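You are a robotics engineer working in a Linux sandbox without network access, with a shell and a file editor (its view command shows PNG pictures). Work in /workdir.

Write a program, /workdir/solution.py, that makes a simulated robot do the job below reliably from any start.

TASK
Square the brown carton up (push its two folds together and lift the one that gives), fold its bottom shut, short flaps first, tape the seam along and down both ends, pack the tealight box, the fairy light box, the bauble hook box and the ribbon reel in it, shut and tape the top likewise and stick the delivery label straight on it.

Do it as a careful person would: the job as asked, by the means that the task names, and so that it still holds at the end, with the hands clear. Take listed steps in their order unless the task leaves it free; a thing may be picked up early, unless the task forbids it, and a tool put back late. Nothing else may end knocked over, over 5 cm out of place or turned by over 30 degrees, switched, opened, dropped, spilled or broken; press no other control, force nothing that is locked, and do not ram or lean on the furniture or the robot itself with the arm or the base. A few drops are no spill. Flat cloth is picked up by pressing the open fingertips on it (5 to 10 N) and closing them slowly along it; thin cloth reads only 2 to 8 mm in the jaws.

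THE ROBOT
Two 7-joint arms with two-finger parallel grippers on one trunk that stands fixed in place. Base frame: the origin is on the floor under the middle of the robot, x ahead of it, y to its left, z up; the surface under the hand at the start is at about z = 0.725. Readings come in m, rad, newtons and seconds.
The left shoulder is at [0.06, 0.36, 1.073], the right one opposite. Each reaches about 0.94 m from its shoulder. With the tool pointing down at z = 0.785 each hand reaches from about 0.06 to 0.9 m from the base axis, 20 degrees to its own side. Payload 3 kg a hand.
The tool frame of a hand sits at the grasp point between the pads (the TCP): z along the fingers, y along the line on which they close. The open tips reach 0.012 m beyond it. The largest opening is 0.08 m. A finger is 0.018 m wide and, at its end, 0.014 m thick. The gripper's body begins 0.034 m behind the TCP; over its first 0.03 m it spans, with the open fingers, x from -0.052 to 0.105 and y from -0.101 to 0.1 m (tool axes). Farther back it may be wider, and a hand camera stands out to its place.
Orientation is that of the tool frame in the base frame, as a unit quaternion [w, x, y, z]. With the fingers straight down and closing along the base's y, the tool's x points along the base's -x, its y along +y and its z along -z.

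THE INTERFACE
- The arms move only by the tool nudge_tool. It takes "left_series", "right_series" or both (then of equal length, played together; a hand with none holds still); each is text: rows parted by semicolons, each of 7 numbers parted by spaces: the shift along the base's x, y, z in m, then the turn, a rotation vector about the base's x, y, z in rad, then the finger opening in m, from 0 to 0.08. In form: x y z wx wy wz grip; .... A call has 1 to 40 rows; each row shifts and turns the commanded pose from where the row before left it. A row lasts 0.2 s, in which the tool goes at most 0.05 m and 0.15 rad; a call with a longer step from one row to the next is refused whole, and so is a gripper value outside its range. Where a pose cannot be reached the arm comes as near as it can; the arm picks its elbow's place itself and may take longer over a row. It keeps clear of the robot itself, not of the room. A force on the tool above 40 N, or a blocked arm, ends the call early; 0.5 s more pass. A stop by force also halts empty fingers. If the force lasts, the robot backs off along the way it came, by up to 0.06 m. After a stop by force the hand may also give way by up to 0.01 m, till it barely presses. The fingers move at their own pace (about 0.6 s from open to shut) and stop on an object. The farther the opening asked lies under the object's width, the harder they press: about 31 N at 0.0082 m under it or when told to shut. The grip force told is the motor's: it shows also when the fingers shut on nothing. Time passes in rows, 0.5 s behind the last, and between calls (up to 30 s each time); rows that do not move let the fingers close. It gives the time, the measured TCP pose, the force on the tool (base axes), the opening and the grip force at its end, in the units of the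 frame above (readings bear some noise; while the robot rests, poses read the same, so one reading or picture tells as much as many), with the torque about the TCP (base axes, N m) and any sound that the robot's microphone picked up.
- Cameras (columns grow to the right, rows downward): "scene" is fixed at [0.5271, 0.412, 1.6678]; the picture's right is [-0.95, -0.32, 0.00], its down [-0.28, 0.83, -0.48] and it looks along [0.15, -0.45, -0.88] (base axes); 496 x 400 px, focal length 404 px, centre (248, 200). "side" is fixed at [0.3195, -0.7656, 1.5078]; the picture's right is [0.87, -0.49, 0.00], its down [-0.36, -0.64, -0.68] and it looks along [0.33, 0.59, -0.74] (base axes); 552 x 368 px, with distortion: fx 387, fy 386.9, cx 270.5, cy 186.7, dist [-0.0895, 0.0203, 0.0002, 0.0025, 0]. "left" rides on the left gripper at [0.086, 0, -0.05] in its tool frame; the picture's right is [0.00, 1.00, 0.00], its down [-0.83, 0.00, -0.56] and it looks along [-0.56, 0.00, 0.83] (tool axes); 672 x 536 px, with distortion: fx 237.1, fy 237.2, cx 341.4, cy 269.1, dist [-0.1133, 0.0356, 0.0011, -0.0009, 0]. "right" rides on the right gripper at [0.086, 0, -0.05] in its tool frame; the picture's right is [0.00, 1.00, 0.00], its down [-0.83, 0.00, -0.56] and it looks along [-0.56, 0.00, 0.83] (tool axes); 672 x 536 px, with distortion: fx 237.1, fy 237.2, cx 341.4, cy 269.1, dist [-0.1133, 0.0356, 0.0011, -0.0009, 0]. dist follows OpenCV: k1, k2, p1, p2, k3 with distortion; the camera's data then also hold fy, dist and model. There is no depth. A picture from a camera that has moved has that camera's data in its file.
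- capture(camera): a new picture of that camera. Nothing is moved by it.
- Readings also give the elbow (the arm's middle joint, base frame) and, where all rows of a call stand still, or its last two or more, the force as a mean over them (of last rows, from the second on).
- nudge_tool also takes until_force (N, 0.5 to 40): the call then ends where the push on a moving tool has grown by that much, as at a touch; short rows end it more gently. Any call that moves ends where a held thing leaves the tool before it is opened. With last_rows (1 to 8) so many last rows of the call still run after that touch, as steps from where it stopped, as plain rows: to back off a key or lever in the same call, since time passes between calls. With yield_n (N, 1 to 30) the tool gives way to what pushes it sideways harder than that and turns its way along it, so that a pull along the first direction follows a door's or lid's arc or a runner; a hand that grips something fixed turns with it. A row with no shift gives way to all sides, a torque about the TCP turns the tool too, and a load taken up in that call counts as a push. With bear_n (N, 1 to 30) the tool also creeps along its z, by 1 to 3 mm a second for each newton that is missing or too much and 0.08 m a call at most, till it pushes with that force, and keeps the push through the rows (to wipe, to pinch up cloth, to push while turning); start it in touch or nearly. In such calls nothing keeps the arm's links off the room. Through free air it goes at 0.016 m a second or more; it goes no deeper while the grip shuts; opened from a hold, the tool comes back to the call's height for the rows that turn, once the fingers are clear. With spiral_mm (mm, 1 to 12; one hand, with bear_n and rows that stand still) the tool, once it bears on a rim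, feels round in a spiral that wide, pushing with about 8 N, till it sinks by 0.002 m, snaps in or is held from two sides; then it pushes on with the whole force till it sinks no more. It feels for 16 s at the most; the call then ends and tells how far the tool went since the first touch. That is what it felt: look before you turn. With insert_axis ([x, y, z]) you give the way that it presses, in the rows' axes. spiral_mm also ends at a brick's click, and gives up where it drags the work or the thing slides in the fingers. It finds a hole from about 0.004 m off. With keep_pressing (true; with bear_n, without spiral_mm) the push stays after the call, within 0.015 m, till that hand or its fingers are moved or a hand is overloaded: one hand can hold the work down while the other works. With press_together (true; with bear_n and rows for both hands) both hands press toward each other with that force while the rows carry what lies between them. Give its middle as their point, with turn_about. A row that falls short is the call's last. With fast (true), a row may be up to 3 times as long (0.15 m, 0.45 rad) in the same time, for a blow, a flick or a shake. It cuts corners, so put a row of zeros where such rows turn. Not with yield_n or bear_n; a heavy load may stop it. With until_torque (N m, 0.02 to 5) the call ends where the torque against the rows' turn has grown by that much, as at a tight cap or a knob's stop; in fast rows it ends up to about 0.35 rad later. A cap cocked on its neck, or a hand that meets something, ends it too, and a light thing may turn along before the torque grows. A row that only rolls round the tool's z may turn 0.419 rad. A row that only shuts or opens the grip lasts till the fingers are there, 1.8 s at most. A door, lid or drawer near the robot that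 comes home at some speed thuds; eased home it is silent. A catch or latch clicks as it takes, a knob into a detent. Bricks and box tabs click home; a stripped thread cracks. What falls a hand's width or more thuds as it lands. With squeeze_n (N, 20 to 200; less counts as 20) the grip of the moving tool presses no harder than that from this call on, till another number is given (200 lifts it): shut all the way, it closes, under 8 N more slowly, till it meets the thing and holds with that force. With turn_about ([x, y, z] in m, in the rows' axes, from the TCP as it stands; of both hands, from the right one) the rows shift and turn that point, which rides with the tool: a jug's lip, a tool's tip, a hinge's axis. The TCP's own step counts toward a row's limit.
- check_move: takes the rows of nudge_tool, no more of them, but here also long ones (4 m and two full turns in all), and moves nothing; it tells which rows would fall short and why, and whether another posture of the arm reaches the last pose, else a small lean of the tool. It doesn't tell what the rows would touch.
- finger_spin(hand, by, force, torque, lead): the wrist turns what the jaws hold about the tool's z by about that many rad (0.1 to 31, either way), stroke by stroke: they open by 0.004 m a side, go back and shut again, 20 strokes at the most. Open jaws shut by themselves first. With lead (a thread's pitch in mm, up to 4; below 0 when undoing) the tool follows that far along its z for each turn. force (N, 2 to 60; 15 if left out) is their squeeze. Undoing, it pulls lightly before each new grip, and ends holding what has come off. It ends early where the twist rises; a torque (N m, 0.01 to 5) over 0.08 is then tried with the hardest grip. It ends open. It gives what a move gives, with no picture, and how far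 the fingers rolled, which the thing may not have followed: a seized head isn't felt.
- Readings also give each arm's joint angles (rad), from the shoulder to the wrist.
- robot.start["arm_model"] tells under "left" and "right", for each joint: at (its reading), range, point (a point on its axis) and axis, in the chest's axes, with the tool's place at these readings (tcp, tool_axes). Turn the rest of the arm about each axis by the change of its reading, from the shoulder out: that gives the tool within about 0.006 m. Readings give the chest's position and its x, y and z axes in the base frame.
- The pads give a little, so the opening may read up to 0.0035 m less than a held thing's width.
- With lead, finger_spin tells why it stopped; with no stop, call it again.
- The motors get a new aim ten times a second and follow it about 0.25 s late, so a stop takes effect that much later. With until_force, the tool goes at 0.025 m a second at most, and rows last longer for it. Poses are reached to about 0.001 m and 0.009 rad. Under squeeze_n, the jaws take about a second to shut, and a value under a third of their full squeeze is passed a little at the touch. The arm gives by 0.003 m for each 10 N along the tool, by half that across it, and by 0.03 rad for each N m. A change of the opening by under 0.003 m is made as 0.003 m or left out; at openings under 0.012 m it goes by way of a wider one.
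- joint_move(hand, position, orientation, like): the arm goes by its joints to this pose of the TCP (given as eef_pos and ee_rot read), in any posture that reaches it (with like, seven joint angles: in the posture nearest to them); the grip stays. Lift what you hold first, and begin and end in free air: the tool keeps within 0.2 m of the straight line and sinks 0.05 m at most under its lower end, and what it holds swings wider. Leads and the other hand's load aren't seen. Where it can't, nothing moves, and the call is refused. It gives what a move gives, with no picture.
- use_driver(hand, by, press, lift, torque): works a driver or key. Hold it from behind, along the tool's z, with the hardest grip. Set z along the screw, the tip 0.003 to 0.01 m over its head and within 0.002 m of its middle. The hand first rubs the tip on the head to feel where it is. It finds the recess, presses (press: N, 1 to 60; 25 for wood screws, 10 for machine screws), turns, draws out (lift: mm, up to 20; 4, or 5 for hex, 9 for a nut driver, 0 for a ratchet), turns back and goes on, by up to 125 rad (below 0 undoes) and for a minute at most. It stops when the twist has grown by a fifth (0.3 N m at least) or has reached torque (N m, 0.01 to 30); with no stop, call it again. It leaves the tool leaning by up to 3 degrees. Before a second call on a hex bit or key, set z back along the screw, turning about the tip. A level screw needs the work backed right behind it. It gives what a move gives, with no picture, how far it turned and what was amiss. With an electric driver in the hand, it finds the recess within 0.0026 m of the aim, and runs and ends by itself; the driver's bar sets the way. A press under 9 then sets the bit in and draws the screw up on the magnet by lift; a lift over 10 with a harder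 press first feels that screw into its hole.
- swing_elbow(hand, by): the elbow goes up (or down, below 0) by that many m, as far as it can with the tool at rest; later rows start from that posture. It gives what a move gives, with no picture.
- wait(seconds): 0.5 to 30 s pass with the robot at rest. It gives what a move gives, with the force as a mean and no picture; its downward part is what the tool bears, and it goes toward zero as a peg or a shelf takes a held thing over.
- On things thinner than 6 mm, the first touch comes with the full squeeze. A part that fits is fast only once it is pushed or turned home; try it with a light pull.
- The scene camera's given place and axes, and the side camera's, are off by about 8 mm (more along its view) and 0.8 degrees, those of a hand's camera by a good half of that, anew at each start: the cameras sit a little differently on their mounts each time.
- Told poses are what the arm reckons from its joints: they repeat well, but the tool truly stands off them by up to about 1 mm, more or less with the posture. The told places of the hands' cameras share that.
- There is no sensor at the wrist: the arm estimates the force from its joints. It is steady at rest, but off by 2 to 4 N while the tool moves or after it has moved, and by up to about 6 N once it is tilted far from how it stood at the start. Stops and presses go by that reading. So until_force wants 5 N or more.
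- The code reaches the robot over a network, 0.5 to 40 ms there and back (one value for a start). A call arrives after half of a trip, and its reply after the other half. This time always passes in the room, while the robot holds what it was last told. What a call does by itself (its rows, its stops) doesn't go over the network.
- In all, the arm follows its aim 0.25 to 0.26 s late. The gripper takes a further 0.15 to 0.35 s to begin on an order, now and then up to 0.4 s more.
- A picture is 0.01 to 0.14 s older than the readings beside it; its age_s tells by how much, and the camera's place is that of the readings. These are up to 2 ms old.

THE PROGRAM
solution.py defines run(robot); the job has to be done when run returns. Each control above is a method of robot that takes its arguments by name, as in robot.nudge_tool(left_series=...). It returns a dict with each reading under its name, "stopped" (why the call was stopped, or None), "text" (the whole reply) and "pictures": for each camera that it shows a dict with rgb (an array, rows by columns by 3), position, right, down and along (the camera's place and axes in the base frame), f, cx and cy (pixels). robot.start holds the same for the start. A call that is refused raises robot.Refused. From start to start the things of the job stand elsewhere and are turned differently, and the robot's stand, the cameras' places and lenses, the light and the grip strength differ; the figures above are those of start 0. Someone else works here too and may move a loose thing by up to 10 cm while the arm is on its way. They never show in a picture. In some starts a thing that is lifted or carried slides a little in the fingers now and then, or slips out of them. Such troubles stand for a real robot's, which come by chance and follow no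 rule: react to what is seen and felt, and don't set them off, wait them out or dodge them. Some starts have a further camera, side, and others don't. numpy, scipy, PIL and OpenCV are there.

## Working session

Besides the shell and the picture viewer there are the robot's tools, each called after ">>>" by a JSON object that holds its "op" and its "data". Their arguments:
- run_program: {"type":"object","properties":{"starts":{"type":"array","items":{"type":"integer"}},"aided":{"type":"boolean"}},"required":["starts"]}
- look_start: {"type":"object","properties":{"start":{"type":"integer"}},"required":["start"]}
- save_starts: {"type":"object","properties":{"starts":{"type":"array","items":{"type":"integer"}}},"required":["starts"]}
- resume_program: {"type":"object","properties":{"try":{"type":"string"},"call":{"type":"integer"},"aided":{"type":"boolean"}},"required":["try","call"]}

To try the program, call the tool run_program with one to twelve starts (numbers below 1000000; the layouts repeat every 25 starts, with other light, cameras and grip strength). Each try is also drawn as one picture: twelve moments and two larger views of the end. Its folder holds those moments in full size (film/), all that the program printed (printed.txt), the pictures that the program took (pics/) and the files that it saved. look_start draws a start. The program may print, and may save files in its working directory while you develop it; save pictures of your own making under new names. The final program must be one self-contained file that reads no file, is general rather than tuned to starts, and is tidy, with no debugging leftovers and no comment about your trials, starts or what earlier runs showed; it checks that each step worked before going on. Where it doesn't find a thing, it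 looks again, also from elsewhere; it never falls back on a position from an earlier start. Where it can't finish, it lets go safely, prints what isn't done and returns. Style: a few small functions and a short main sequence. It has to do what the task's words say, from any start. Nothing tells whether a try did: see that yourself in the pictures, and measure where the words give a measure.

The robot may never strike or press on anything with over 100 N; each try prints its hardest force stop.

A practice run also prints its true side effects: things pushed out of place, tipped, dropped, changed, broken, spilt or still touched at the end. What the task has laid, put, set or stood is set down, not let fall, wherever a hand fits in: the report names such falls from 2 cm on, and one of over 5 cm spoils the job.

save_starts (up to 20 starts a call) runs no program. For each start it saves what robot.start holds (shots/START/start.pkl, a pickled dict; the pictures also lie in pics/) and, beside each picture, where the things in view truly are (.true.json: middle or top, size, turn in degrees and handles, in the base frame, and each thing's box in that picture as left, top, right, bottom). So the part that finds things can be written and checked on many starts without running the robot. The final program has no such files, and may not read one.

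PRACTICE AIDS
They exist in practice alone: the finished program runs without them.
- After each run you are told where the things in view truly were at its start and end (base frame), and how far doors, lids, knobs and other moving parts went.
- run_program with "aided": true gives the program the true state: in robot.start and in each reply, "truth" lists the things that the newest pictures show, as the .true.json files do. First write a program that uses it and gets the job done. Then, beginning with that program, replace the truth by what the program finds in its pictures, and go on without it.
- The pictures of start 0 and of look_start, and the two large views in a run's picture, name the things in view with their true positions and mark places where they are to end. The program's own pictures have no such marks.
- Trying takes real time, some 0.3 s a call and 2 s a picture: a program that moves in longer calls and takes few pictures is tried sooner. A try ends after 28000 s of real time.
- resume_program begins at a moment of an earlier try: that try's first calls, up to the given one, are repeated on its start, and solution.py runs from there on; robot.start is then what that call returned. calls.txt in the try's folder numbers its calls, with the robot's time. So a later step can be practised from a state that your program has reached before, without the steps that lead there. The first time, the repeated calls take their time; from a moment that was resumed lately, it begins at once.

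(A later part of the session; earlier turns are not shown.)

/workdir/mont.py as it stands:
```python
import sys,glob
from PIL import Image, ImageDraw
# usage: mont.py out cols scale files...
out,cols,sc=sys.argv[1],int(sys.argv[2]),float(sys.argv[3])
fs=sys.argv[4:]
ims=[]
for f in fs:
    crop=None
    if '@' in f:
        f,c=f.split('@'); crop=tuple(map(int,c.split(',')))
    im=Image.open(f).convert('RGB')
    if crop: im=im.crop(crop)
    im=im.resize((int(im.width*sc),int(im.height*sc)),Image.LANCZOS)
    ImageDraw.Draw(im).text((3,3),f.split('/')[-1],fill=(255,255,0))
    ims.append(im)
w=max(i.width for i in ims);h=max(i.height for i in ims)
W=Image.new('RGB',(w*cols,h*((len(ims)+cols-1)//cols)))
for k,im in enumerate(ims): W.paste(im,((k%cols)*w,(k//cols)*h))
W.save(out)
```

```bash
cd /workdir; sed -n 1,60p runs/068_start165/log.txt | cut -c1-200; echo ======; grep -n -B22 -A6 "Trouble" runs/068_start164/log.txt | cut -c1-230
```

```text
== 0 find the things call 0 t=0.0
   sight carton 8 1.27 [ 0.7153 -0.1268 18.8286] [0. 0. 0. 0. 0.]
   sight tape gun 8 1.41 [ 0.79   -0.446  -5.8142] 
   sight label 8 1.39 [  0.8007  -0.6218 -28.0322] 
   sight tealight box 8 1.3 [  0.6444   0.2659 -41.6489] 
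   sight fairy light box 8 1.37 [ 0.8221  0.3219 34.2668] 
   sight ribbon reel 8 1.19 [ 0.9452  0.2493 -0.5   ] 
   sight carton 8 1.61 [ 0.7148 -0.1277 19.5795] [0. 0. 0. 0. 0.]
   sight tape gun 8 1.76 [ 0.7895 -0.4433 -6.4613] 
   sight label 8 1.85 [  0.8     -0.615  -26.9411] 
   sight tealight box 8 1.75 [  0.643    0.2657 -41.5564] 
   sight fairy light box 8 1.75 [ 0.822   0.3185 34.6634] 
   sight ribbon reel 8 1.44 [ 0.9407  0.2471 -0.5   ] 
   sight bauble hook box 8 1.84 [  0.7152   0.1418 -63.4656] 
== 1 square the carton up call 12 t=16.4
   room 0.028 [ 0.641 -0.14  -8.   ] [ 0.715 -0.128 19.579] -0.001
   sight carton 1 1.54 [ 0.7149 -0.1274 19.686 ] [0. 0. 0. 0. 0.]
   sight carton 1 1.56 [ 0.6437 -0.1403 -4.6042] [0. 0. 0. 0. 0.]
   room 0.028 [ 0.641 -0.14  -8.   ] [ 0.644 -0.14  -4.604] 0.028
   bring ribbon reel ('left', array([ -16.,  -42.,    0., -200.])) [  0.72   0.34 -80.5 ]
   sight ribbon reel 1 1.67 [ 0.9388  0.2462 -0.5   ] 
   sight ribbon reel 1 1.71 [ 0.9389  0.2459 -0.5   ] 
   picked ribbon reel 0.0546 0.056
   sight ribbon reel 1 1.65 [  0.7189   0.3406 -80.5   ] 
   sight carton 2 1.53 [ 0.6435 -0.1419 -4.4428] [0. 0. 0. 0. 0.]
   table [array([-0.        , -0.        , -0.00006956]), array([0.        , 0.        , 0.00007525])]
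   open 2 [-0.1 -0.6  0. ] [ 0.8 -1.6  0.2]
   open 2 [ 0.8 12.4  0.5] [  0.1 -10.    1.3]
   open 6 [ 1.2 12.8  0.7] [-0.7 -9.  -2.5]
   open 6 [ 0.9 20.  -0.5] [ -1.  -18.3  -1.3]
   open 10 [ 1.3 15.4 -0.6] [  0.8 -14.4  -1.4]
   open 15 [ 0.3  9.1 -0.5] [-1.3 -8.5 -1.7]
   raised [ 1.6  3.4 -3.8] [-2.2 -3.8 -1.5]
   bent [ 2.9  6.3 -3.5] [-1.5 -6.  -0.5]
   sight carton 2 0.5 [ 0.6502  0.0022 23.3713] [15.  0.  0.  0.  0.]
Trouble: the carton is not where it was
   ['attempt:1853', 'square_up:992', 'open_up:978', 'check_turn:985', 'inspect_carton:878', 'approach:856', 'look:766', 'require:33'] 143.2
   sight carton 8 0.53 [ 0.6502 -0.0494  4.2755] [16.  0.  0.  0.  0.]
   sight carton 8 0.36 [ 0.6368 -0.0609 65.5984] [ 0.  1. -4.  1.  1.]
   sight carton 8 0.48 [ 0.7154 -0.0293 76.8712] [0. 0. 0. 0. 0.]
   sight carton 8 0.56 [ 0.6568 -0.0636 -3.354 ] [15.  0.  0.  0.  0.]
   sight tape gun 8 1.79 [ 0.7893 -0.4434 -6.4184] 
   sight label 8 1.83 [  0.7996  -0.6152 -27.721 ] 
   sight tealight box 8 1.74 [  0.6424   0.2652 -41.5347] 
   sight fairy light box 8 1.69 [ 0.8216  0.3179 34.3916] 
   sight ribbon reel 8 1.54 [  0.7203   0.3394 -80.5   ] 
   sight bauble hook box 8 1.73 [  0.7154   0.1418 -63.3109] 
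   sight carton 14 0.68 [  0.6413  -0.0184 -97.5952] [13.  0.  0.  0.  0.]
   sight carton 14 0.39 [ 0.6405 -0.0496 27.4869] [  0. -11.  -1.  -4.   0.]
   sight carton 14 0.68 [ 0.7213 -0.0196 81.2384] [0. 0. 0. 0. 0.]
   sight carton 14 0.68 [  0.6413  -0.0184 -97.5952] [13.  0.  0.  0.  0.]
The carton is not to be seen on the table.
Trouble: the carton is not found
   ['attempt:1849', 'survey:844', 'require:33'] 175.3
   untangle right [0.639, 0.251, -0.946, 1.892, 0.232, 1.114, -0.398]
   sight carton 8 0.53 [ 0.6532 -0.055   1.079 ] [14.  0.  0.  0.  0.]
   sight carton 8 0.36 [ 0.6329 -0.0632 65.4866] [ 1.  2.  3. -1.  0.]
   sight carton 8 0.54 [ 0.7168 -0.0243 78.451 ] [0. 0. 0. 0. 0.]
   sight carton 8 0.64 [ 0.6551 -0.068  -5.9698] [15.  0.  0.  0.  0.]
   sight tape gun 8 1.77 [ 0.7896 -0.4436 -6.495 ] 
======
153-   at gun [ 1.6 -0.1  4.3] (array([-0. ,  0.1,  1. ]), array([-0.1, -0. , -1.3]))
154-   gun 0.0218 43.9 (array([-0.5,  0.4,  0. ]), array([-0.5,  0.6, -1.9]))
155-   roll [ 0.132 -0.047  4.     0.008] 0 27 [ 0.4 -0.4 -4.8] -0.16 0.0218 [1.2 0.4 0.2] [-0.32  0.91  0.55  1.36  0.99  1.    1.18] 
156-   roll [ 0.126 -0.046  3.     0.004] 4 6 [ 7.1  0.7 -4.6] -1.27 0.0218 [10.6 -2.2 -0.6] [-0.33  0.89  0.56  1.39  1.    0.99  1.19] heard: rip
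157-   roll [ 0.126 -0.028  3.     0.004] 4 6 [ 5.6  1.6 -4.9] -1.2 0.0221 [10.2 -2.7 -0.8] [-0.34  0.86  0.56  1.4   1.    1.    1.22] heard: rip
158-   roll [ 0.126 -0.01   3.     0.004] 4 6 [ 6.1 -0.6 -4.3] -1.24 0.0221 [ 9.9 -2.2 -1.2] [-0.34  0.83  0.56  1.4   1.    1.01  1.24] heard: rip
159-   roll [ 0.074  0.008 -4.     0.004] 0 29 [ 1.5  0.  11.1] -0.14 0.0218 [2.9 0.5 6.7] [-0.46  0.56  0.66  1.79  1.21  0.9   0.94] heard: rip, rip
160-   steady [-6.2  4.  15.9]
161-   roll [-0.106  0.008 -6.     0.008] 0 25 [ 1.8  2.1 18. ] -0.43 0.0218 [5.7 0.4 7. ] [-0.57  0.01  0.78  2.4   1.66  1.02  0.65] heard: rip, rip, rip, rip
162-   roll [ -0.128  -0.012 -62.      0.004] 0 19 [ 0.4  1.1 -4.4] 0.24 0.0218 [-1.6  1.2 -1.6] [-0.52 -0.24  1.1   2.98  2.57  1.28 -0.76] 
163-   roll [ -0.126  -0.013 -62.      0.004] -5 5 [-9.4  2.5 -2.7] 1.2 0.0225 [-6.5  1.4 -7.1] [-0.55 -0.21  1.11  2.98  2.57  1.3  -0.86] heard: rip
164-   roll [ -0.126  -0.029 -62.      0.004] -5 5 [-8.2  1.8 -3.6] 0.93 0.0225 [-5.8  2.6 -5.4] [-0.62 -0.05  1.12  2.95  2.53  1.28 -1.  ] heard: rip
165-   roll [ -0.126  -0.045 -62.      0.004] -5 5 [-8.7  1.3 -4. ] 1.07 0.0225 [-6.2  1.5 -6.3] [-0.65  0.13  1.07  2.92  2.46  1.23 -1.15] heard: rip
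166-   roll [ -0.122  -0.044 -30.      0.001] 0 14 [-4.1  0.2 -3. ] 0.64 0.0221 [-5.6  0.6 -1.8] [-0.68 -0.13  1.03  2.71  2.08  1.07 -0.  ] heard: snap
167-   roll [ -0.158  -0.044 -30.      0.009] 0 6 [-1.4 -0.2 -4.5] -0.26 0.0218 [ 0.4  0.2 -0. ] [-0.62 -0.29  1.04  2.82  2.2   1.16  0.  ] 
168-   gun back 0.0218 [ 0.6  0.7 -2.2] (array([ 0.4, -0. ,  0.5]), array([ 0.5,  0.8, -0.4])) 
169-   sight tape gun 1 1.76 [ 0.8564 -0.431   1.4658] 
170-   sight carton 2 1.65 [ 0.6413 -0.137  -9.9046] [-2. 90. 90. 90. 90.]
171-   taped [1. 1. 1.] [80, 80]
172-== 14 stick the label on call 370 t=754.5
173-   sight label 1 1.84 [ 0.9076 -0.5921  2.9273] 
174-   slope 33 [ 0.9075518  -0.59214759  2.92731034]
175:Trouble: stopped in row 1 (right hand): the force on the tool passed its limit at 40 N (the readings are from after the stop); the commanded pose is now the measured one
176-   ['attempt:1853', 'stick_label:1785', 'peel_label:1724', 'hold:189', 'shift:186', 'move:182', 'require:33'] 763.2
177-   sight carton 8 1.6 [ 0.6418 -0.1349 -9.7918] [-2. 90. 90. 90. 90.]
178-   sight carton 8 0.67 [ 0.6504 -0.1308 -9.7005] [2. 0. 0. 0. 0.]
179-   sight carton 8 1.6 [ 0.6414 -0.1349 -9.6846] [-2. 90. 90. 90. 90.]
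180-   sight tape gun 8 1.76 [ 0.8565 -0.4314  1.5046] 
181-   sight label 8 1.79 [ 0.9069 -0.592   2.372 ] 
```

View /workdir/runs/068_start165/film.png

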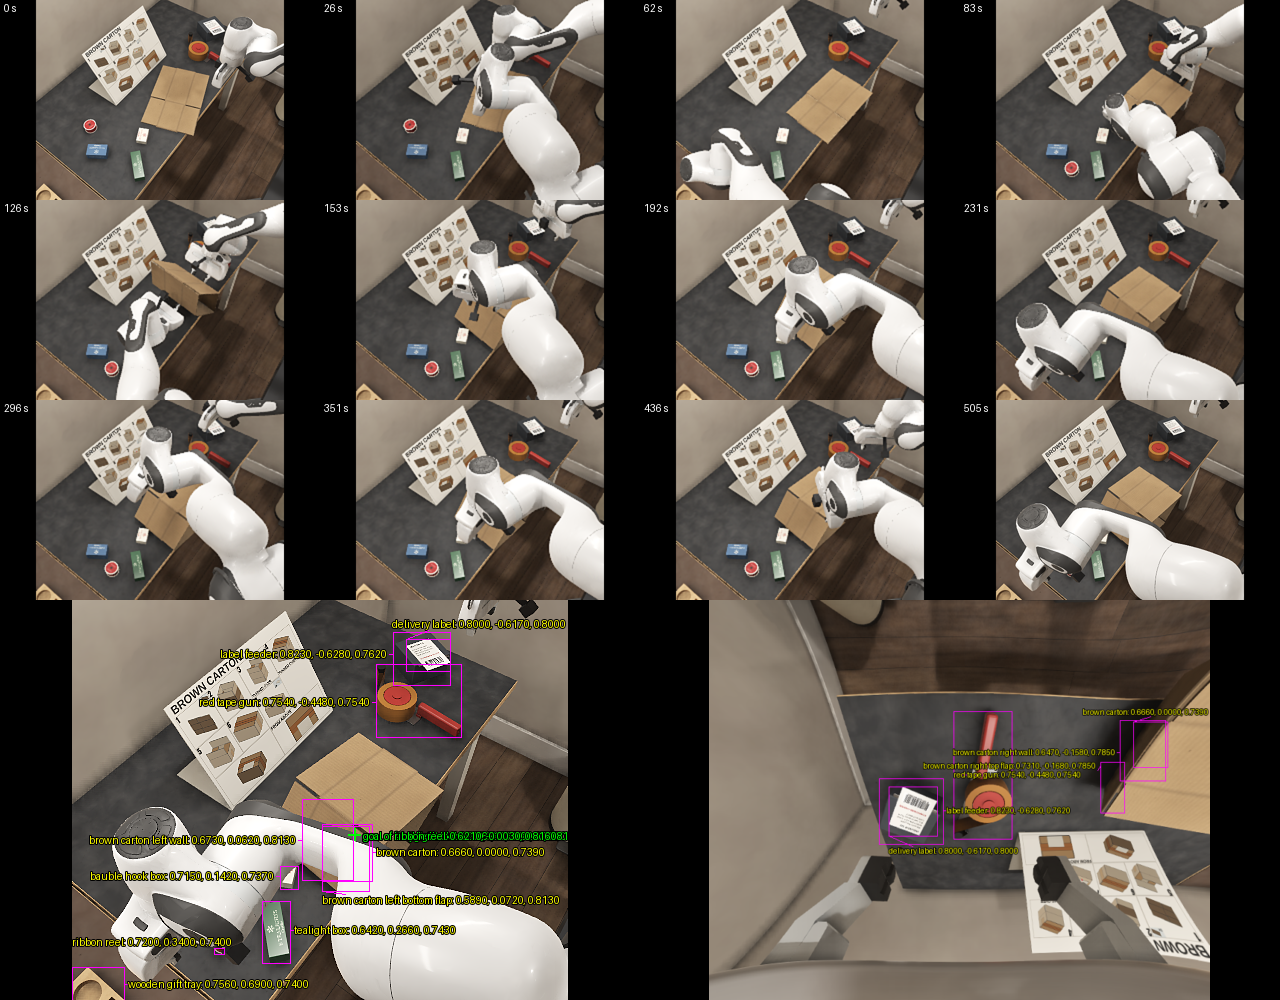

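```bash
cd /workdir; ls; wc -l src/*.py; sed -n 1,260p src/4_steps.py
```

```text
__pycache__
dev
dgun.py
dry.py
dryall.sh
ed.py
fake.py
geo.py
guns.json
kin.py
leaf.py
lk.py
mk.sh
mont.py
off.py
old
pics
runs
shots
solution.py
src
src_056
src_061
src_062
src_063
src_064
src_068
start0
t105.py
tab.py
tlie.py
tlie2.py
tpl.py
tst.py
v
vt.py
  232 src/1_core.py
  166 src/2_shapes.py
  384 src/3_sight.py
 1011 src/4_steps.py
   78 src/5_main.py
   50 src/6_dev.py
 1921 total
# ---------------------------------------------------------------- looking round

# Places (x, y, z, yaw, lean) of the left hand, which the right hand mirrors; the second round is for what is still missing.
SURVEY = [[(0.56, 0.2, 1.08, 0, 0), (0.62, 0.12, 1.04, -70, 0), (0.56, 0.07, 1.02, 50, 10), (0.66, 0.09, 1.04, -150, 18)],
          [(0.68, 0.3, 1.06, -90, 0), (0.7, 0.1, 1.06, 0, 10), (0.5, 0.12, 1.06, 0, 0)]]


def both(pose_of, *args):
    """Mirrored ways for the two hands, from a function of the side and each of the values."""
    return {hand: [pose_of(s, *values) for values in zip(*args)] for hand, s in SIDE.items()}


def park(bench, *hands):
    """Bring the hands to their places beside the work, with the arms in the plain posture."""
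    arms = bench.arms
    rest = {hand: Pose(vec(0.64, -0.04 + 0.46 * SIDE[hand], 1.06), DOWN, 0.08) for hand in hands}
    try:
        arms.travel(**rest)
    except Trouble:
        if min(arms.goal[hand].p[2] for hand in hands) < 1.0:
            raise
    for hand in hands:
        if arms.tangled(hand, 0.8) or np.linalg.norm(arms.goal[hand].p - rest[hand].p) > 0.01:
            print('   untangle', hand, arms.readings[hand + '_joint angles']) #D
            arms.untangle(hand, rest[hand])


def form_in(stance):
    """The form of a carton that has just come into the stance."""
    return vec(15 * (stance == ON_END), 0, 0, 0, 0)


def find_stance(bench, views):
    """After a turn that went wrong, the carton may be a quarter further on or back."""
    options = []
    for stance, form in [(bench.stance, bench.form)] + [(s, form_in(s)) for s in (bench.stance + 1, bench.stance - 1)]:
        if FLAT <= stance <= UPRIGHT:
            bench.stance, bench.form = stance, form
            options.append((bench.sight('carton', views, None, form, SEARCH['carton'][2]).quality - 0.2 * bool(options), stance, form))
    _, bench.stance, bench.form = max(options, key=lambda option: option[0])


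def survey(bench):
    """Look over the table from several places and find all that is on it."""
    missing = [name for name in COLOURS if name not in bench.stowed and name not in [held for held, _ in bench.arms.held.values()]]
    views = []
    for places in SURVEY:
        for x, y, z, yaw, lean in places:
            bench.arms.move(**{hand: [Pose(vec(x, s * (y + 0.12) - 0.12, z), aim(s * yaw, lean, 180), 0.08)] for hand, s in SIDE.items()})
            views += [bench.view(hand) for hand in SIDE]
        if not bench.spot:
            bench.calibrate(views)
        elif 'carton' in missing:
            find_stance(bench, views)
        missing = [name for name in missing if not bench.find(name, views, SEARCH[name][2])]
        if not missing:
            break
    for name in missing:
        print(f'The {name} is not to be seen on the table.')
        if name != 'carton':
            bench.spot.pop(name, None)
    require('carton' not in missing, 'the carton is not found')
    if bench.home is None and 'tape gun' in bench.spot:
        spots = [bench.spot['tape gun'] + 0.035 * way for way in (0 * X, -X, Y, X)]
        bench.home = max(spots, key=lambda spot: min(room_at_gun(bench, spot), 0.005))


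def approach(bench, name, height=1.06, **hover):
    """Bring the hands to poses near the thing and look, until it is seen to have stayed as it was."""
    require(name in bench.spot, f'the {name} is not found')
    for _ in range(4):
        spot, form = bench.spot[name], bench.form
        bench.arms.travel(spot, height, **hover)
        moved = apart(spot, bench.look(name, *hover))
        require(abs(bench.form - form).max() < 25, 'the carton or a flap does not stand as it should')
        if moved < 0.012:
            return bench.spot[name]
        require(name not in GOODS, f'the {name} has been moved')
        height = 0
    raise Trouble(f'the {name} keeps moving')


def close_in(bench, name, hand, hover, near):
    """Look at the thing from above and again from close by, as it may be moved meanwhile."""
    spot = approach(bench, name, 0.98, **{hand: hover})
    bench.arms.move(spot, **{hand: [near]}, step=0.03)
    if not bench.stays(name, hand):
        spot = approach(bench, name, 0, **{hand: hover})
        bench.arms.move(spot, **{hand: [near]}, step=0.03)
    return spot


def inspect_carton(bench):
    """Look at the squared carton from both sides."""
    level = MIDDLE[bench.stance] + 0.23
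    return approach(bench, 'carton', **{hand: tip((-0.02, 0.21 * s, level), aim(-90 * s, 12, 90 * s), 0.08)
                                        for hand, s in SIDE.items()})


# ---------------------------------------------------------------- squaring the carton

def room_to_open(spot, others):
    """How much room the flat carton and the hands at its folds have at a spot."""
    zones = [((-0.128, -FOLD, 0), (0.128, FOLD, 2)), ((-0.105, -FOLD - 0.045, 0), (0.105, FOLD + 0.035, 2)),
             ((-0.02, -FOLD - 0.085, 0), (0.02, FOLD + 0.04, 2))]
    return gap(seen_from(spot, others), zones)


def slide_flat(bench, goal):
    arms = bench.arms
    press = tip((0, -0.035, TABLE + 0.025), DOWN, 0.08)
    spot = approach(bench, 'carton', 0.95, right=shifted(press, 0.18 * Z))
    arms.move(spot, right=[press])
    arms.shift('right', -0.025 * Z, until_force=6)
    press.p[2] = arms.goal['right'].p[2]
    arms.move(spot + 1.05 * (goal - spot), right=[press], step=0.008, turn=2, bear_n=8)
    arms.shift('right', 0.22 * Z)
    bench.spot['carton'] = goal
    bench.look('carton', 'right')


def make_room(bench):
    """Slide the flat carton, under the fingertips, to where both its folds are free."""
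    offsets = itertools.product((-0.005, 0.015), np.arange(-0.08, 0.1, 0.01), range(-12, 13, 4))
    spots = [WORK * (1, 1, 0) + offset for offset in offsets]
    for _ in range(8):
        here, others = bench.spot['carton'], bench.points('carton')
        goal = max(spots, key=lambda spot: min(room_to_open(spot, others), 0.03) - 0.05 * apart(spot, WORK))
        room = room_to_open(goal, others)
        print('   room', round(room, 3), goal, here.round(3), round(room_to_open(here, others), 3)) #D
        if room < 0.012:
            nearest = min(GOODS.keys() & bench.spot, key=lambda name: room_to_open(goal, bench.points_of(name)))
            require(move_aside(bench, nearest, 0.16), f'the {nearest} cannot be moved out of the way')
        elif apart(here, goal) < 0.04 and room_to_open(here, others) > min(room, 0.02) - 0.01:
            return
        else:
            slide_flat(bench, goal)
    raise Trouble('there is no room to open the carton')


def on_folds(opening, rise, left_lean, right_lean, slide, lift, squeeze):
    """A finger edge of each hand in the groove of a fold, for a carton opened and tipped by these angles."""
    hinge = vec(0, FOLD - LENGTH + slide, TABLE + CARD + lift)
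    left = hinge + LENGTH * vec(0, cos(rise), sin(rise)) + 0.0007 * max(0, cos(opening)) * Z
    right = hinge + WIDTH * vec(0, -cos(opening - rise), sin(opening - rise))
    right -= vec(0, 0.001 * sin(opening), 0.0025 * max(0, cos(opening)))
    inward = squeeze * (right - left) / np.linalg.norm(right - left)
    poses = []
    for point, R in ((left + inward, aim(90, left_lean, 90)), (right - inward, aim(-90, right_lean, -90))):
        poses.append(tip(point - FINGER * R[:, 0], R, 0.05))
    return poses


def follow_folds(arms, keys, first_spot, last_spot):
    """Carry the carton between its folds through the keys, each being the arguments of on_folds."""
    ways = []
    for share in np.linspace(0, 1, 5 * len(keys) - 4)[1:]:
        key = [np.interp(share, np.linspace(0, 1, len(keys)), column) for column in zip(*keys)]
        ways.append([placed(first_spot + share * (last_spot - first_spot), pose) for pose in on_folds(*key)])
    arms.move(left=[left for left, _ in ways], right=[right for _, right in ways], step=0.01, turn=3)


def feel_table(arms, hand):
    """Touch the table with the finger's edge; returns how far that stands off its told height."""
    arms.shift(hand, -0.016 * Z, until_force=6, step=0.001)
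    p, R, _ = arms.goal[hand]
    arms.shift(hand, 0.002 * Z)
    return np.clip(p[2] + TIP * R[2, 2] - FINGER * abs(R[2, 0]) - TABLE - 0.0002, -0.002, 0.002) * Z


def open_up(bench):
    """Push the folds together, lift the one that gives, bend the corners past square and stand the carton on end."""
    arms = bench.arms
    left, right = on_folds(2, 0, 10, 15, 0, 0, -0.007)
    spot = approach(bench, 'carton', 0.95, left=shifted(left, 0.13 * Z), right=shifted(right, 0.13 * Z))
    arms.move(spot, left=[shifted(left, 0.008 * Z)], right=[shifted(right, 0.008 * Z)], step=0.03)
    errors = [feel_table(arms, hand) for hand in SIDE]
    print('   table', errors) #D
    for opening, squeeze in ((2, -0.007), (2, 0.006), (6, 0.006), (6, 0.011), (10, 0.009), (15, 0.005)):
        left, right = map(shifted, on_folds(opening, 0, 10, 15, 0, 0, squeeze), errors)
        arms.move(spot, left=[left], right=[right], step=0.003)
        print('   open', opening, arms.force('left'), arms.force('right')) #D
    raised, bent = (35, 0, 15, 15, 0, 0.045, 0.002), (135, 43, 80, 32, -0.04, 0.008, 0.002)
    follow_folds(arms, [(15, 0, 10, 15, 0, 0, 0.005), (35, 0, 15, 15, 0, 0.008, 0.002), raised], spot, spot)
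    print('   raised', arms.force('left'), arms.force('right')) #D
    goal = vec(*at(WORK, 0.0365 * Y)[:2], WORK[2])
    follow_folds(arms, [raised, (55, 0, 37, 15, -0.02, 0.045, 0.002), (85, 14, 55, 21, -0.04, 0.03, 0.002),
                        (110, 25, 73, 25, -0.04, 0.015, 0.002), bent], spot, goal)
    arms.wait(20)
    print('   bent', arms.force('left'), arms.force('right')) #D
    follow_folds(arms, [bent, (115, 62, 45, 48, 0, 0.008, 0.002), (100, 74, 25, 58, 0.03, 0.003, 0.002),
                        (90, 78, 15, 58, 0.04, 0.0005, 0.002), (84, 76, 15, 56, 0.04, 0.0005, 0.002)], goal, goal)
    left, right = arms.goal['left'], arms.goal['right']
    arms.move(left=[shifted(left, vec(0, 0.02, 0.03))], right=[shifted(right, vec(0, -0.025, 0.02))], step=0.01)
    arms.move(left=[shifted(left, vec(0, 0.08, 0.06))], right=[shifted(right, vec(0, -0.06, 0.13))])
    check_turn(bench)


def check_turn(bench):
    """See that the carton stands at the work place in its next stance."""
    bench.stance += 1
    bench.spot['carton'], bench.form = WORK, form_in(bench.stance)
    inspect_carton(bench)


def square_up(bench):
    if bench.stance == FLAT:
        make_room(bench)
        fetch_goods(bench)
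        open_up(bench)


# For each stance: the hands' roll at the start, the grip from the carton's middle, and the wrists' lean.
ROLLS = {ON_END: (-90, vec(0, 0, 0.046), 0), BOTTOM_UP: (-35, vec(-0.046, 0, 0), 0),
         ON_OTHER_END: (-90, vec(-0.026, 0, 0.038), 12)}


def on_wall(side, point, spare, lean, roll=0):
    """The open fingertips so far off a long wall, beside the point, the wrist raised by the lean."""
    reach = WIDTH / 2 + CARD + FINGER * sin(lean) + spare
    return tip(point + side * reach * Y, rot(Y, roll) @ aim(90 * side, 90 - lean, 90 * side), 0.08 if lean else 0.06)


def slide_carton(bench, goal):
    """Move the squared carton over the table between both hands."""
    def clasp(side, spare, lift=0):
        return on_wall(side, (rim(bench) - 0.025 + lift) * Z, spare, 25)

    arms = bench.arms
    spot = approach(bench, 'carton', **{hand: clasp(s, 0.07, 0.08) for hand, s in SIDE.items()})
    arms.move(spot, **both(clasp, [0.025]))
    arms.move(spot, **both(clasp, [-0.006]), step=0.005)
    print('   slide', spot.round(3), goal.round(3), arms.force('left'), arms.force('right')) #D
    arms.move(goal, **both(clasp, [-0.006, 0.015]), step=0.008, turn=2)
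    arms.move(goal, **both(clasp, [0.05], [0.08]))
    bench.spot['carton'] = goal
    inspect_carton(bench)
    park(bench, *SIDE)


def roll_over(bench):
    """Take the carton by its long walls between both hands, turn it by a quarter and set it down."""
    arms = bench.arms
    start, offset, lean = ROLLS[bench.stance]
    hold = -0.008 if lean else -0.006
    first = MIDDLE[bench.stance] * Z + offset
    last = MIDDLE[bench.stance + 1] * Z + rot(Y, 90) @ offset

    def clasp(side, point, turned, spare):
        return on_wall(side, point, spare, lean, start + turned)

    def swing(side, share):
        """The light carton turns in the air; with only its top flaps open it tips close over the table."""
        height = (first[2] - TABLE) * cos(90 * share) + (last[2] - TABLE) * sin(90 * share) + 0.015 if lean else 0.225
        point = vec(first[0] + share * (last[0] - first[0]), 0, TABLE + height)
        return placed(spot + share * (WORK - spot), clasp(side, point, 90 * share, hold))

    spot = approach(bench, 'carton', **{hand: clasp(s, first + 0.06 * Z, 0, 0.08) for hand, s in SIDE.items()})
    arms.move(spot, **both(clasp, [first], [0], [0.025]))
    arms.move(spot, **both(clasp, [first], [0], [hold]), step=0.005)
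```

```bash
cd /workdir; ls runs/068_start165 runs/068_start165/film | head -80; head -80 runs/068_start165/log.txt; head -60 runs/068_start165/calls.txt | cut -c1-220
```

```text
runs/068_start165:
calls.txt
film
film.png
log.txt
look001_survey.pkl
look002_survey.pkl
look003_survey.pkl
look004_survey.pkl
look005_survey.pkl
look006_survey.pkl
look007_survey.pkl
look008_survey.pkl
look009_slide_flat_approach.pkl
look010_make_room_slide_flat.pkl
look011_close_in_approach.pkl
look012_close_in_stays.pkl
look013_fetch_goods_move_aside.pkl
look014_open_up_approach.pkl
look015_open_up_approach.pkl
look016_inspect_carton_approach.pkl
look017_inspect_carton_approach.pkl
look018_survey.pkl
look019_survey.pkl
look020_survey.pkl
look021_survey.pkl
look022_survey.pkl
look023_survey.pkl
look024_survey.pkl
look025_survey.pkl
look026_survey.pkl
look027_survey.pkl
look028_survey.pkl
look029_survey.pkl
look030_survey.pkl
look031_survey.pkl
look032_survey.pkl
look033_survey.pkl
look034_survey.pkl
look035_survey.pkl
look036_survey.pkl
look037_survey.pkl
look038_survey.pkl
look039_survey.pkl
look040_survey.pkl
look041_survey.pkl
look042_survey.pkl
look043_survey.pkl
look044_survey.pkl
look045_survey.pkl
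look046_survey.pkl
look047_survey.pkl
look048_survey.pkl
look049_survey.pkl
look050_survey.pkl
look051_survey.pkl
look052_survey.pkl
look053_survey.pkl
look054_survey.pkl
look055_survey.pkl
look056_survey.pkl
look057_survey.pkl
look058_survey.pkl
look059_survey.pkl
look060_survey.pkl
look061_survey.pkl
look062_survey.pkl
look063_survey.pkl
look064_survey.pkl
look065_survey.pkl
look066_survey.pkl
look067_survey.pkl
look068_survey.pkl
look069_survey.pkl
look070_survey.pkl
look071_survey.pkl
look072_survey.pkl
look073_survey.pkl
look074_survey.pkl
look075_survey.pkl
== 0 find the things call 0 t=0.0
   sight carton 8 1.27 [ 0.7153 -0.1268 18.8286] [0. 0. 0. 0. 0.]
   sight tape gun 8 1.41 [ 0.79   -0.446  -5.8142] 
   sight label 8 1.39 [  0.8007  -0.6218 -28.0322] 
   sight tealight box 8 1.3 [  0.6444   0.2659 -41.6489] 
   sight fairy light box 8 1.37 [ 0.8221  0.3219 34.2668] 
   sight ribbon reel 8 1.19 [ 0.9452  0.2493 -0.5   ] 
   sight carton 8 1.61 [ 0.7148 -0.1277 19.5795] [0. 0. 0. 0. 0.]
   sight tape gun 8 1.76 [ 0.7895 -0.4433 -6.4613] 
   sight label 8 1.85 [  0.8     -0.615  -26.9411] 
   sight tealight box 8 1.75 [  0.643    0.2657 -41.5564] 
   sight fairy light box 8 1.75 [ 0.822   0.3185 34.6634] 
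   sight ribbon reel 8 1.44 [ 0.9407  0.2471 -0.5   ] 
   sight bauble hook box 8 1.84 [  0.7152   0.1418 -63.4656] 
== 1 square the carton up call 12 t=16.4
   room 0.028 [ 0.641 -0.14  -8.   ] [ 0.715 -0.128 19.579] -0.001
   sight carton 1 1.54 [ 0.7149 -0.1274 19.686 ] [0. 0. 0. 0. 0.]
   sight carton 1 1.56 [ 0.6437 -0.1403 -4.6042] [0. 0. 0. 0. 0.]
   room 0.028 [ 0.641 -0.14  -8.   ] [ 0.644 -0.14  -4.604] 0.028
   bring ribbon reel ('left', array([ -16.,  -42.,    0., -200.])) [  0.72   0.34 -80.5 ]
   sight ribbon reel 1 1.67 [ 0.9388  0.2462 -0.5   ] 
   sight ribbon reel 1 1.71 [ 0.9389  0.2459 -0.5   ] 
   picked ribbon reel 0.0546 0.056
   sight ribbon reel 1 1.65 [  0.7189   0.3406 -80.5   ] 
   sight carton 2 1.53 [ 0.6435 -0.1419 -4.4428] [0. 0. 0. 0. 0.]
   table [array([-0.        , -0.        , -0.00006956]), array([0.        , 0.        , 0.00007525])]
   open 2 [-0.1 -0.6  0. ] [ 0.8 -1.6  0.2]
   open 2 [ 0.8 12.4  0.5] [  0.1 -10.    1.3]
   open 6 [ 1.2 12.8  0.7] [-0.7 -9.  -2.5]
   open 6 [ 0.9 20.  -0.5] [ -1.  -18.3  -1.3]
   open 10 [ 1.3 15.4 -0.6] [  0.8 -14.4  -1.4]
   open 15 [ 0.3  9.1 -0.5] [-1.3 -8.5 -1.7]
   raised [ 1.6  3.4 -3.8] [-2.2 -3.8 -1.5]
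   bent [ 2.9  6.3 -3.5] [-1.5 -6.  -0.5]
   sight carton 2 0.5 [ 0.6502  0.0022 23.3713] [15.  0.  0.  0.  0.]
Trouble: the carton is not where it was
   ['attempt:1853', 'square_up:992', 'open_up:978', 'check_turn:985', 'inspect_carton:878', 'approach:856', 'look:766', 'require:33'] 143.2
   sight carton 8 0.53 [ 0.6502 -0.0494  4.2755] [16.  0.  0.  0.  0.]
   sight carton 8 0.36 [ 0.6368 -0.0609 65.5984] [ 0.  1. -4.  1.  1.]
   sight carton 8 0.48 [ 0.7154 -0.0293 76.8712] [0. 0. 0. 0. 0.]
   sight carton 8 0.56 [ 0.6568 -0.0636 -3.354 ] [15.  0.  0.  0.  0.]
   sight tape gun 8 1.79 [ 0.7893 -0.4434 -6.4184] 
   sight label 8 1.83 [  0.7996  -0.6152 -27.721 ] 
   sight tealight box 8 1.74 [  0.6424   0.2652 -41.5347] 
   sight fairy light box 8 1.69 [ 0.8216  0.3179 34.3916] 
   sight ribbon reel 8 1.54 [  0.7203   0.3394 -80.5   ] 
   sight bauble hook box 8 1.73 [  0.7154   0.1418 -63.3109] 
   sight carton 14 0.68 [  0.6413  -0.0184 -97.5952] [13.  0.  0.  0.  0.]
   sight carton 14 0.39 [ 0.6405 -0.0496 27.4869] [  0. -11.  -1.  -4.   0.]
   sight carton 14 0.68 [ 0.7213 -0.0196 81.2384] [0. 0. 0. 0. 0.]
   sight carton 14 0.68 [  0.6413  -0.0184 -97.5952] [13.  0.  0.  0.  0.]
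The carton is not to be seen on the table.
Trouble: the carton is not found
   ['attempt:1849', 'survey:844', 'require:33'] 175.3
   untangle right [0.639, 0.251, -0.946, 1.892, 0.232, 1.114, -0.398]
   sight carton 8 0.53 [ 0.6532 -0.055   1.079 ] [14.  0.  0.  0.  0.]
   sight carton 8 0.36 [ 0.6329 -0.0632 65.4866] [ 1.  2.  3. -1.  0.]
   sight carton 8 0.54 [ 0.7168 -0.0243 78.451 ] [0. 0. 0. 0. 0.]
   sight carton 8 0.64 [ 0.6551 -0.068  -5.9698] [15.  0.  0.  0.  0.]
   sight tape gun 8 1.77 [ 0.7896 -0.4436 -6.495 ] 
   sight label 8 1.85 [  0.7996  -0.6152 -27.6311] 
   sight tealight box 8 1.72 [  0.6435   0.2657 -41.2797] 
   sight fairy light box 8 1.72 [ 0.823   0.3192 34.5945] 
   sight ribbon reel 8 1.54 [  0.7205   0.3396 -80.5   ] 
   sight bauble hook box 8 1.75 [  0.7157   0.1419 -63.1104] 
   sight carton 14 0.69 [  0.6421  -0.0137 -97.6097] [13.  0.  0.  0.  0.]
   sight carton 14 0.41 [ 0.6437 -0.0398 28.3874] [-1. -3.  4.  2. -2.]
   sight carton 14 0.74 [ 0.7238 -0.0205 82.1523] [0. 0. 0. 0. 0.]
   sight carton 14 0.69 [  0.6421  -0.0137 -97.6097] [13.  0.  0.  0.  0.]
The carton is not to be seen on the table.
Trouble: the carton is not found
   ['attempt:1849', 'survey:844', 'require:33'] 216.9
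   sight carton 8 0.55 [ 0.6499 -0.0493  3.8827] [16.  0.  0.  0.  0.]
   sight carton 8 0.36 [ 0.6292 -0.0635 64.7163] [ 0. -1.  0. -0. -2.]
   sight carton 8 0.48 [ 0.7148 -0.0297 76.6941] [0. 0. 0. 0. 0.]
   sight carton 8 0.59 [ 0.6558 -0.0658 -4.3779] [15.  0.  0.  0.  0.]
   sight tape gun 8 1.78 [ 0.7897 -0.4433 -6.3671] 
   sight label 8 1.81 [  0.7998  -0.6153 -27.8675] 
   sight tealight box 8 1.75 [  0.6434   0.266  -41.2579] 
   sight fairy light box 8 1.71 [ 0.8233  0.3197 34.3744] 
1 3.5 s nudge_tool
2 3.5 s capture
3 3.5 s capture
4 6.6 s nudge_tool
5 6.6 s capture
6 6.7 s capture
7 10.6 s nudge_tool
8 10.6 s capture
9 10.6 s capture
10 16.4 s nudge_tool
11 16.4 s capture
12 16.5 s capture
13 26.4 s nudge_tool
14 26.4 s capture
15 28.1 s nudge_tool
16 29.5 s nudge_tool
17 33.0 s nudge_tool
18 34.6 s nudge_tool
19 34.6 s capture
20 40.2 s nudge_tool
21 40.6 s check_move
22 41.4 s check_move
23 49.0 s nudge_tool
24 49.0 s capture
25 50.3 s nudge_tool
26 50.3 s capture
27 51.3 s nudge_tool
28 52.8 s nudge_tool
29 53.7 s nudge_tool
30 62.4 s nudge_tool
31 64.5 s nudge_tool
32 65.9 s nudge_tool
33 67.0 s nudge_tool
34 68.1 s nudge_tool
35 68.1 s capture
36 73.1 s nudge_tool
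37 77.3 s nudge_tool
38 77.3 s capture
39 77.3 s capture
40 78.9 s nudge_tool
41 82.0 s nudge_tool
42 82.7 s nudge_tool
43 85.6 s nudge_tool
44 86.3 s nudge_tool
45 87.0 s nudge_tool
46 88.5 s nudge_tool
47 89.8 s nudge_tool
48 90.7 s nudge_tool
49 92.0 s nudge_tool
50 93.6 s nudge_tool
51 97.1 s nudge_tool
52 105.6 s nudge_tool
53 126.1 s wait
54 133.6 s nudge_tool
55 134.9 s nudge_tool
56 136.1 s nudge_tool
57 143.2 s nudge_tool
58 143.2 s capture
59 143.2 s capture
60 145.1 s wait
```

```bash
cd /workdir; ls runs/068_start165/film; ls runs/068_start165/pics | head -60; cat lk.py; python3 lk.py /tmp/a.png 2 1.0 068_165:15 068_165:16 068_165:17 068_165:18
```

```text
00_0s.png
01_26s.png
02_62s.png
03_83s.png
04_126s.png
05_153s.png
06_192s.png
07_231s.png
08_296s.png
09_351s.png
10_436s.png
11_505s.png
000_left.json
000_left.png
000_right.json
000_right.png
000_scene.json
000_scene.png
000_side.json
000_side.png
002_left.json
002_left.png
003_right.json
003_right.png
006_left.json
006_left.png
007_right.json
007_right.png
009_left.json
009_left.png
010_right.json
010_right.png
013_left.json
013_left.png
014_right.json
014_right.png
017_right.json
017_right.png
023_right.json
023_right.png
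030_left.json
030_left.png
032_left.json
032_left.png
043_left.json
043_left.png
047_left.json
047_left.png
048_right.json
048_right.png
074_left.json
074_left.png
075_right.json
075_right.png
079_left.json
079_left.png
080_right.json
080_right.png
083_left.json
083_left.png
084_right.json
084_right.png
086_left.json
086_left.png
087_right.json
087_right.png
090_left.json
090_left.png
091_right.json
091_right.png
093_left.json
093_left.png
"""lk.py out cols scale run:idx[:cam][@crop]... montage of look pickles"""
import sys,glob,pickle,cv2,os,subprocess
fs=[]
for a in sys.argv[4:]:
    crop=''
    if '@' in a: a,crop=a.split('@'); crop='@'+crop
    r,i,*c=a.split(':'); L=sorted(glob.glob(f'runs/{r.replace("_","_start")}{"" if "_" in r else "*"}/look*.pkl')); f=L[int(i)] if i.startswith('-') else [x for x in L if f'look{int(i):03d}' in x][0]
    d=pickle.load(open(f,'rb'))
    for cam in c or d['pics']:
        o=f'/tmp/{r}_{os.path.basename(f)[4:-4]}_{cam}.png'; cv2.imwrite(o,d['pics'][cam]['rgb'][...,::-1]); fs.append(o+crop)
subprocess.run(['python3','mont.py',*sys.argv[1:4],*fs])
```

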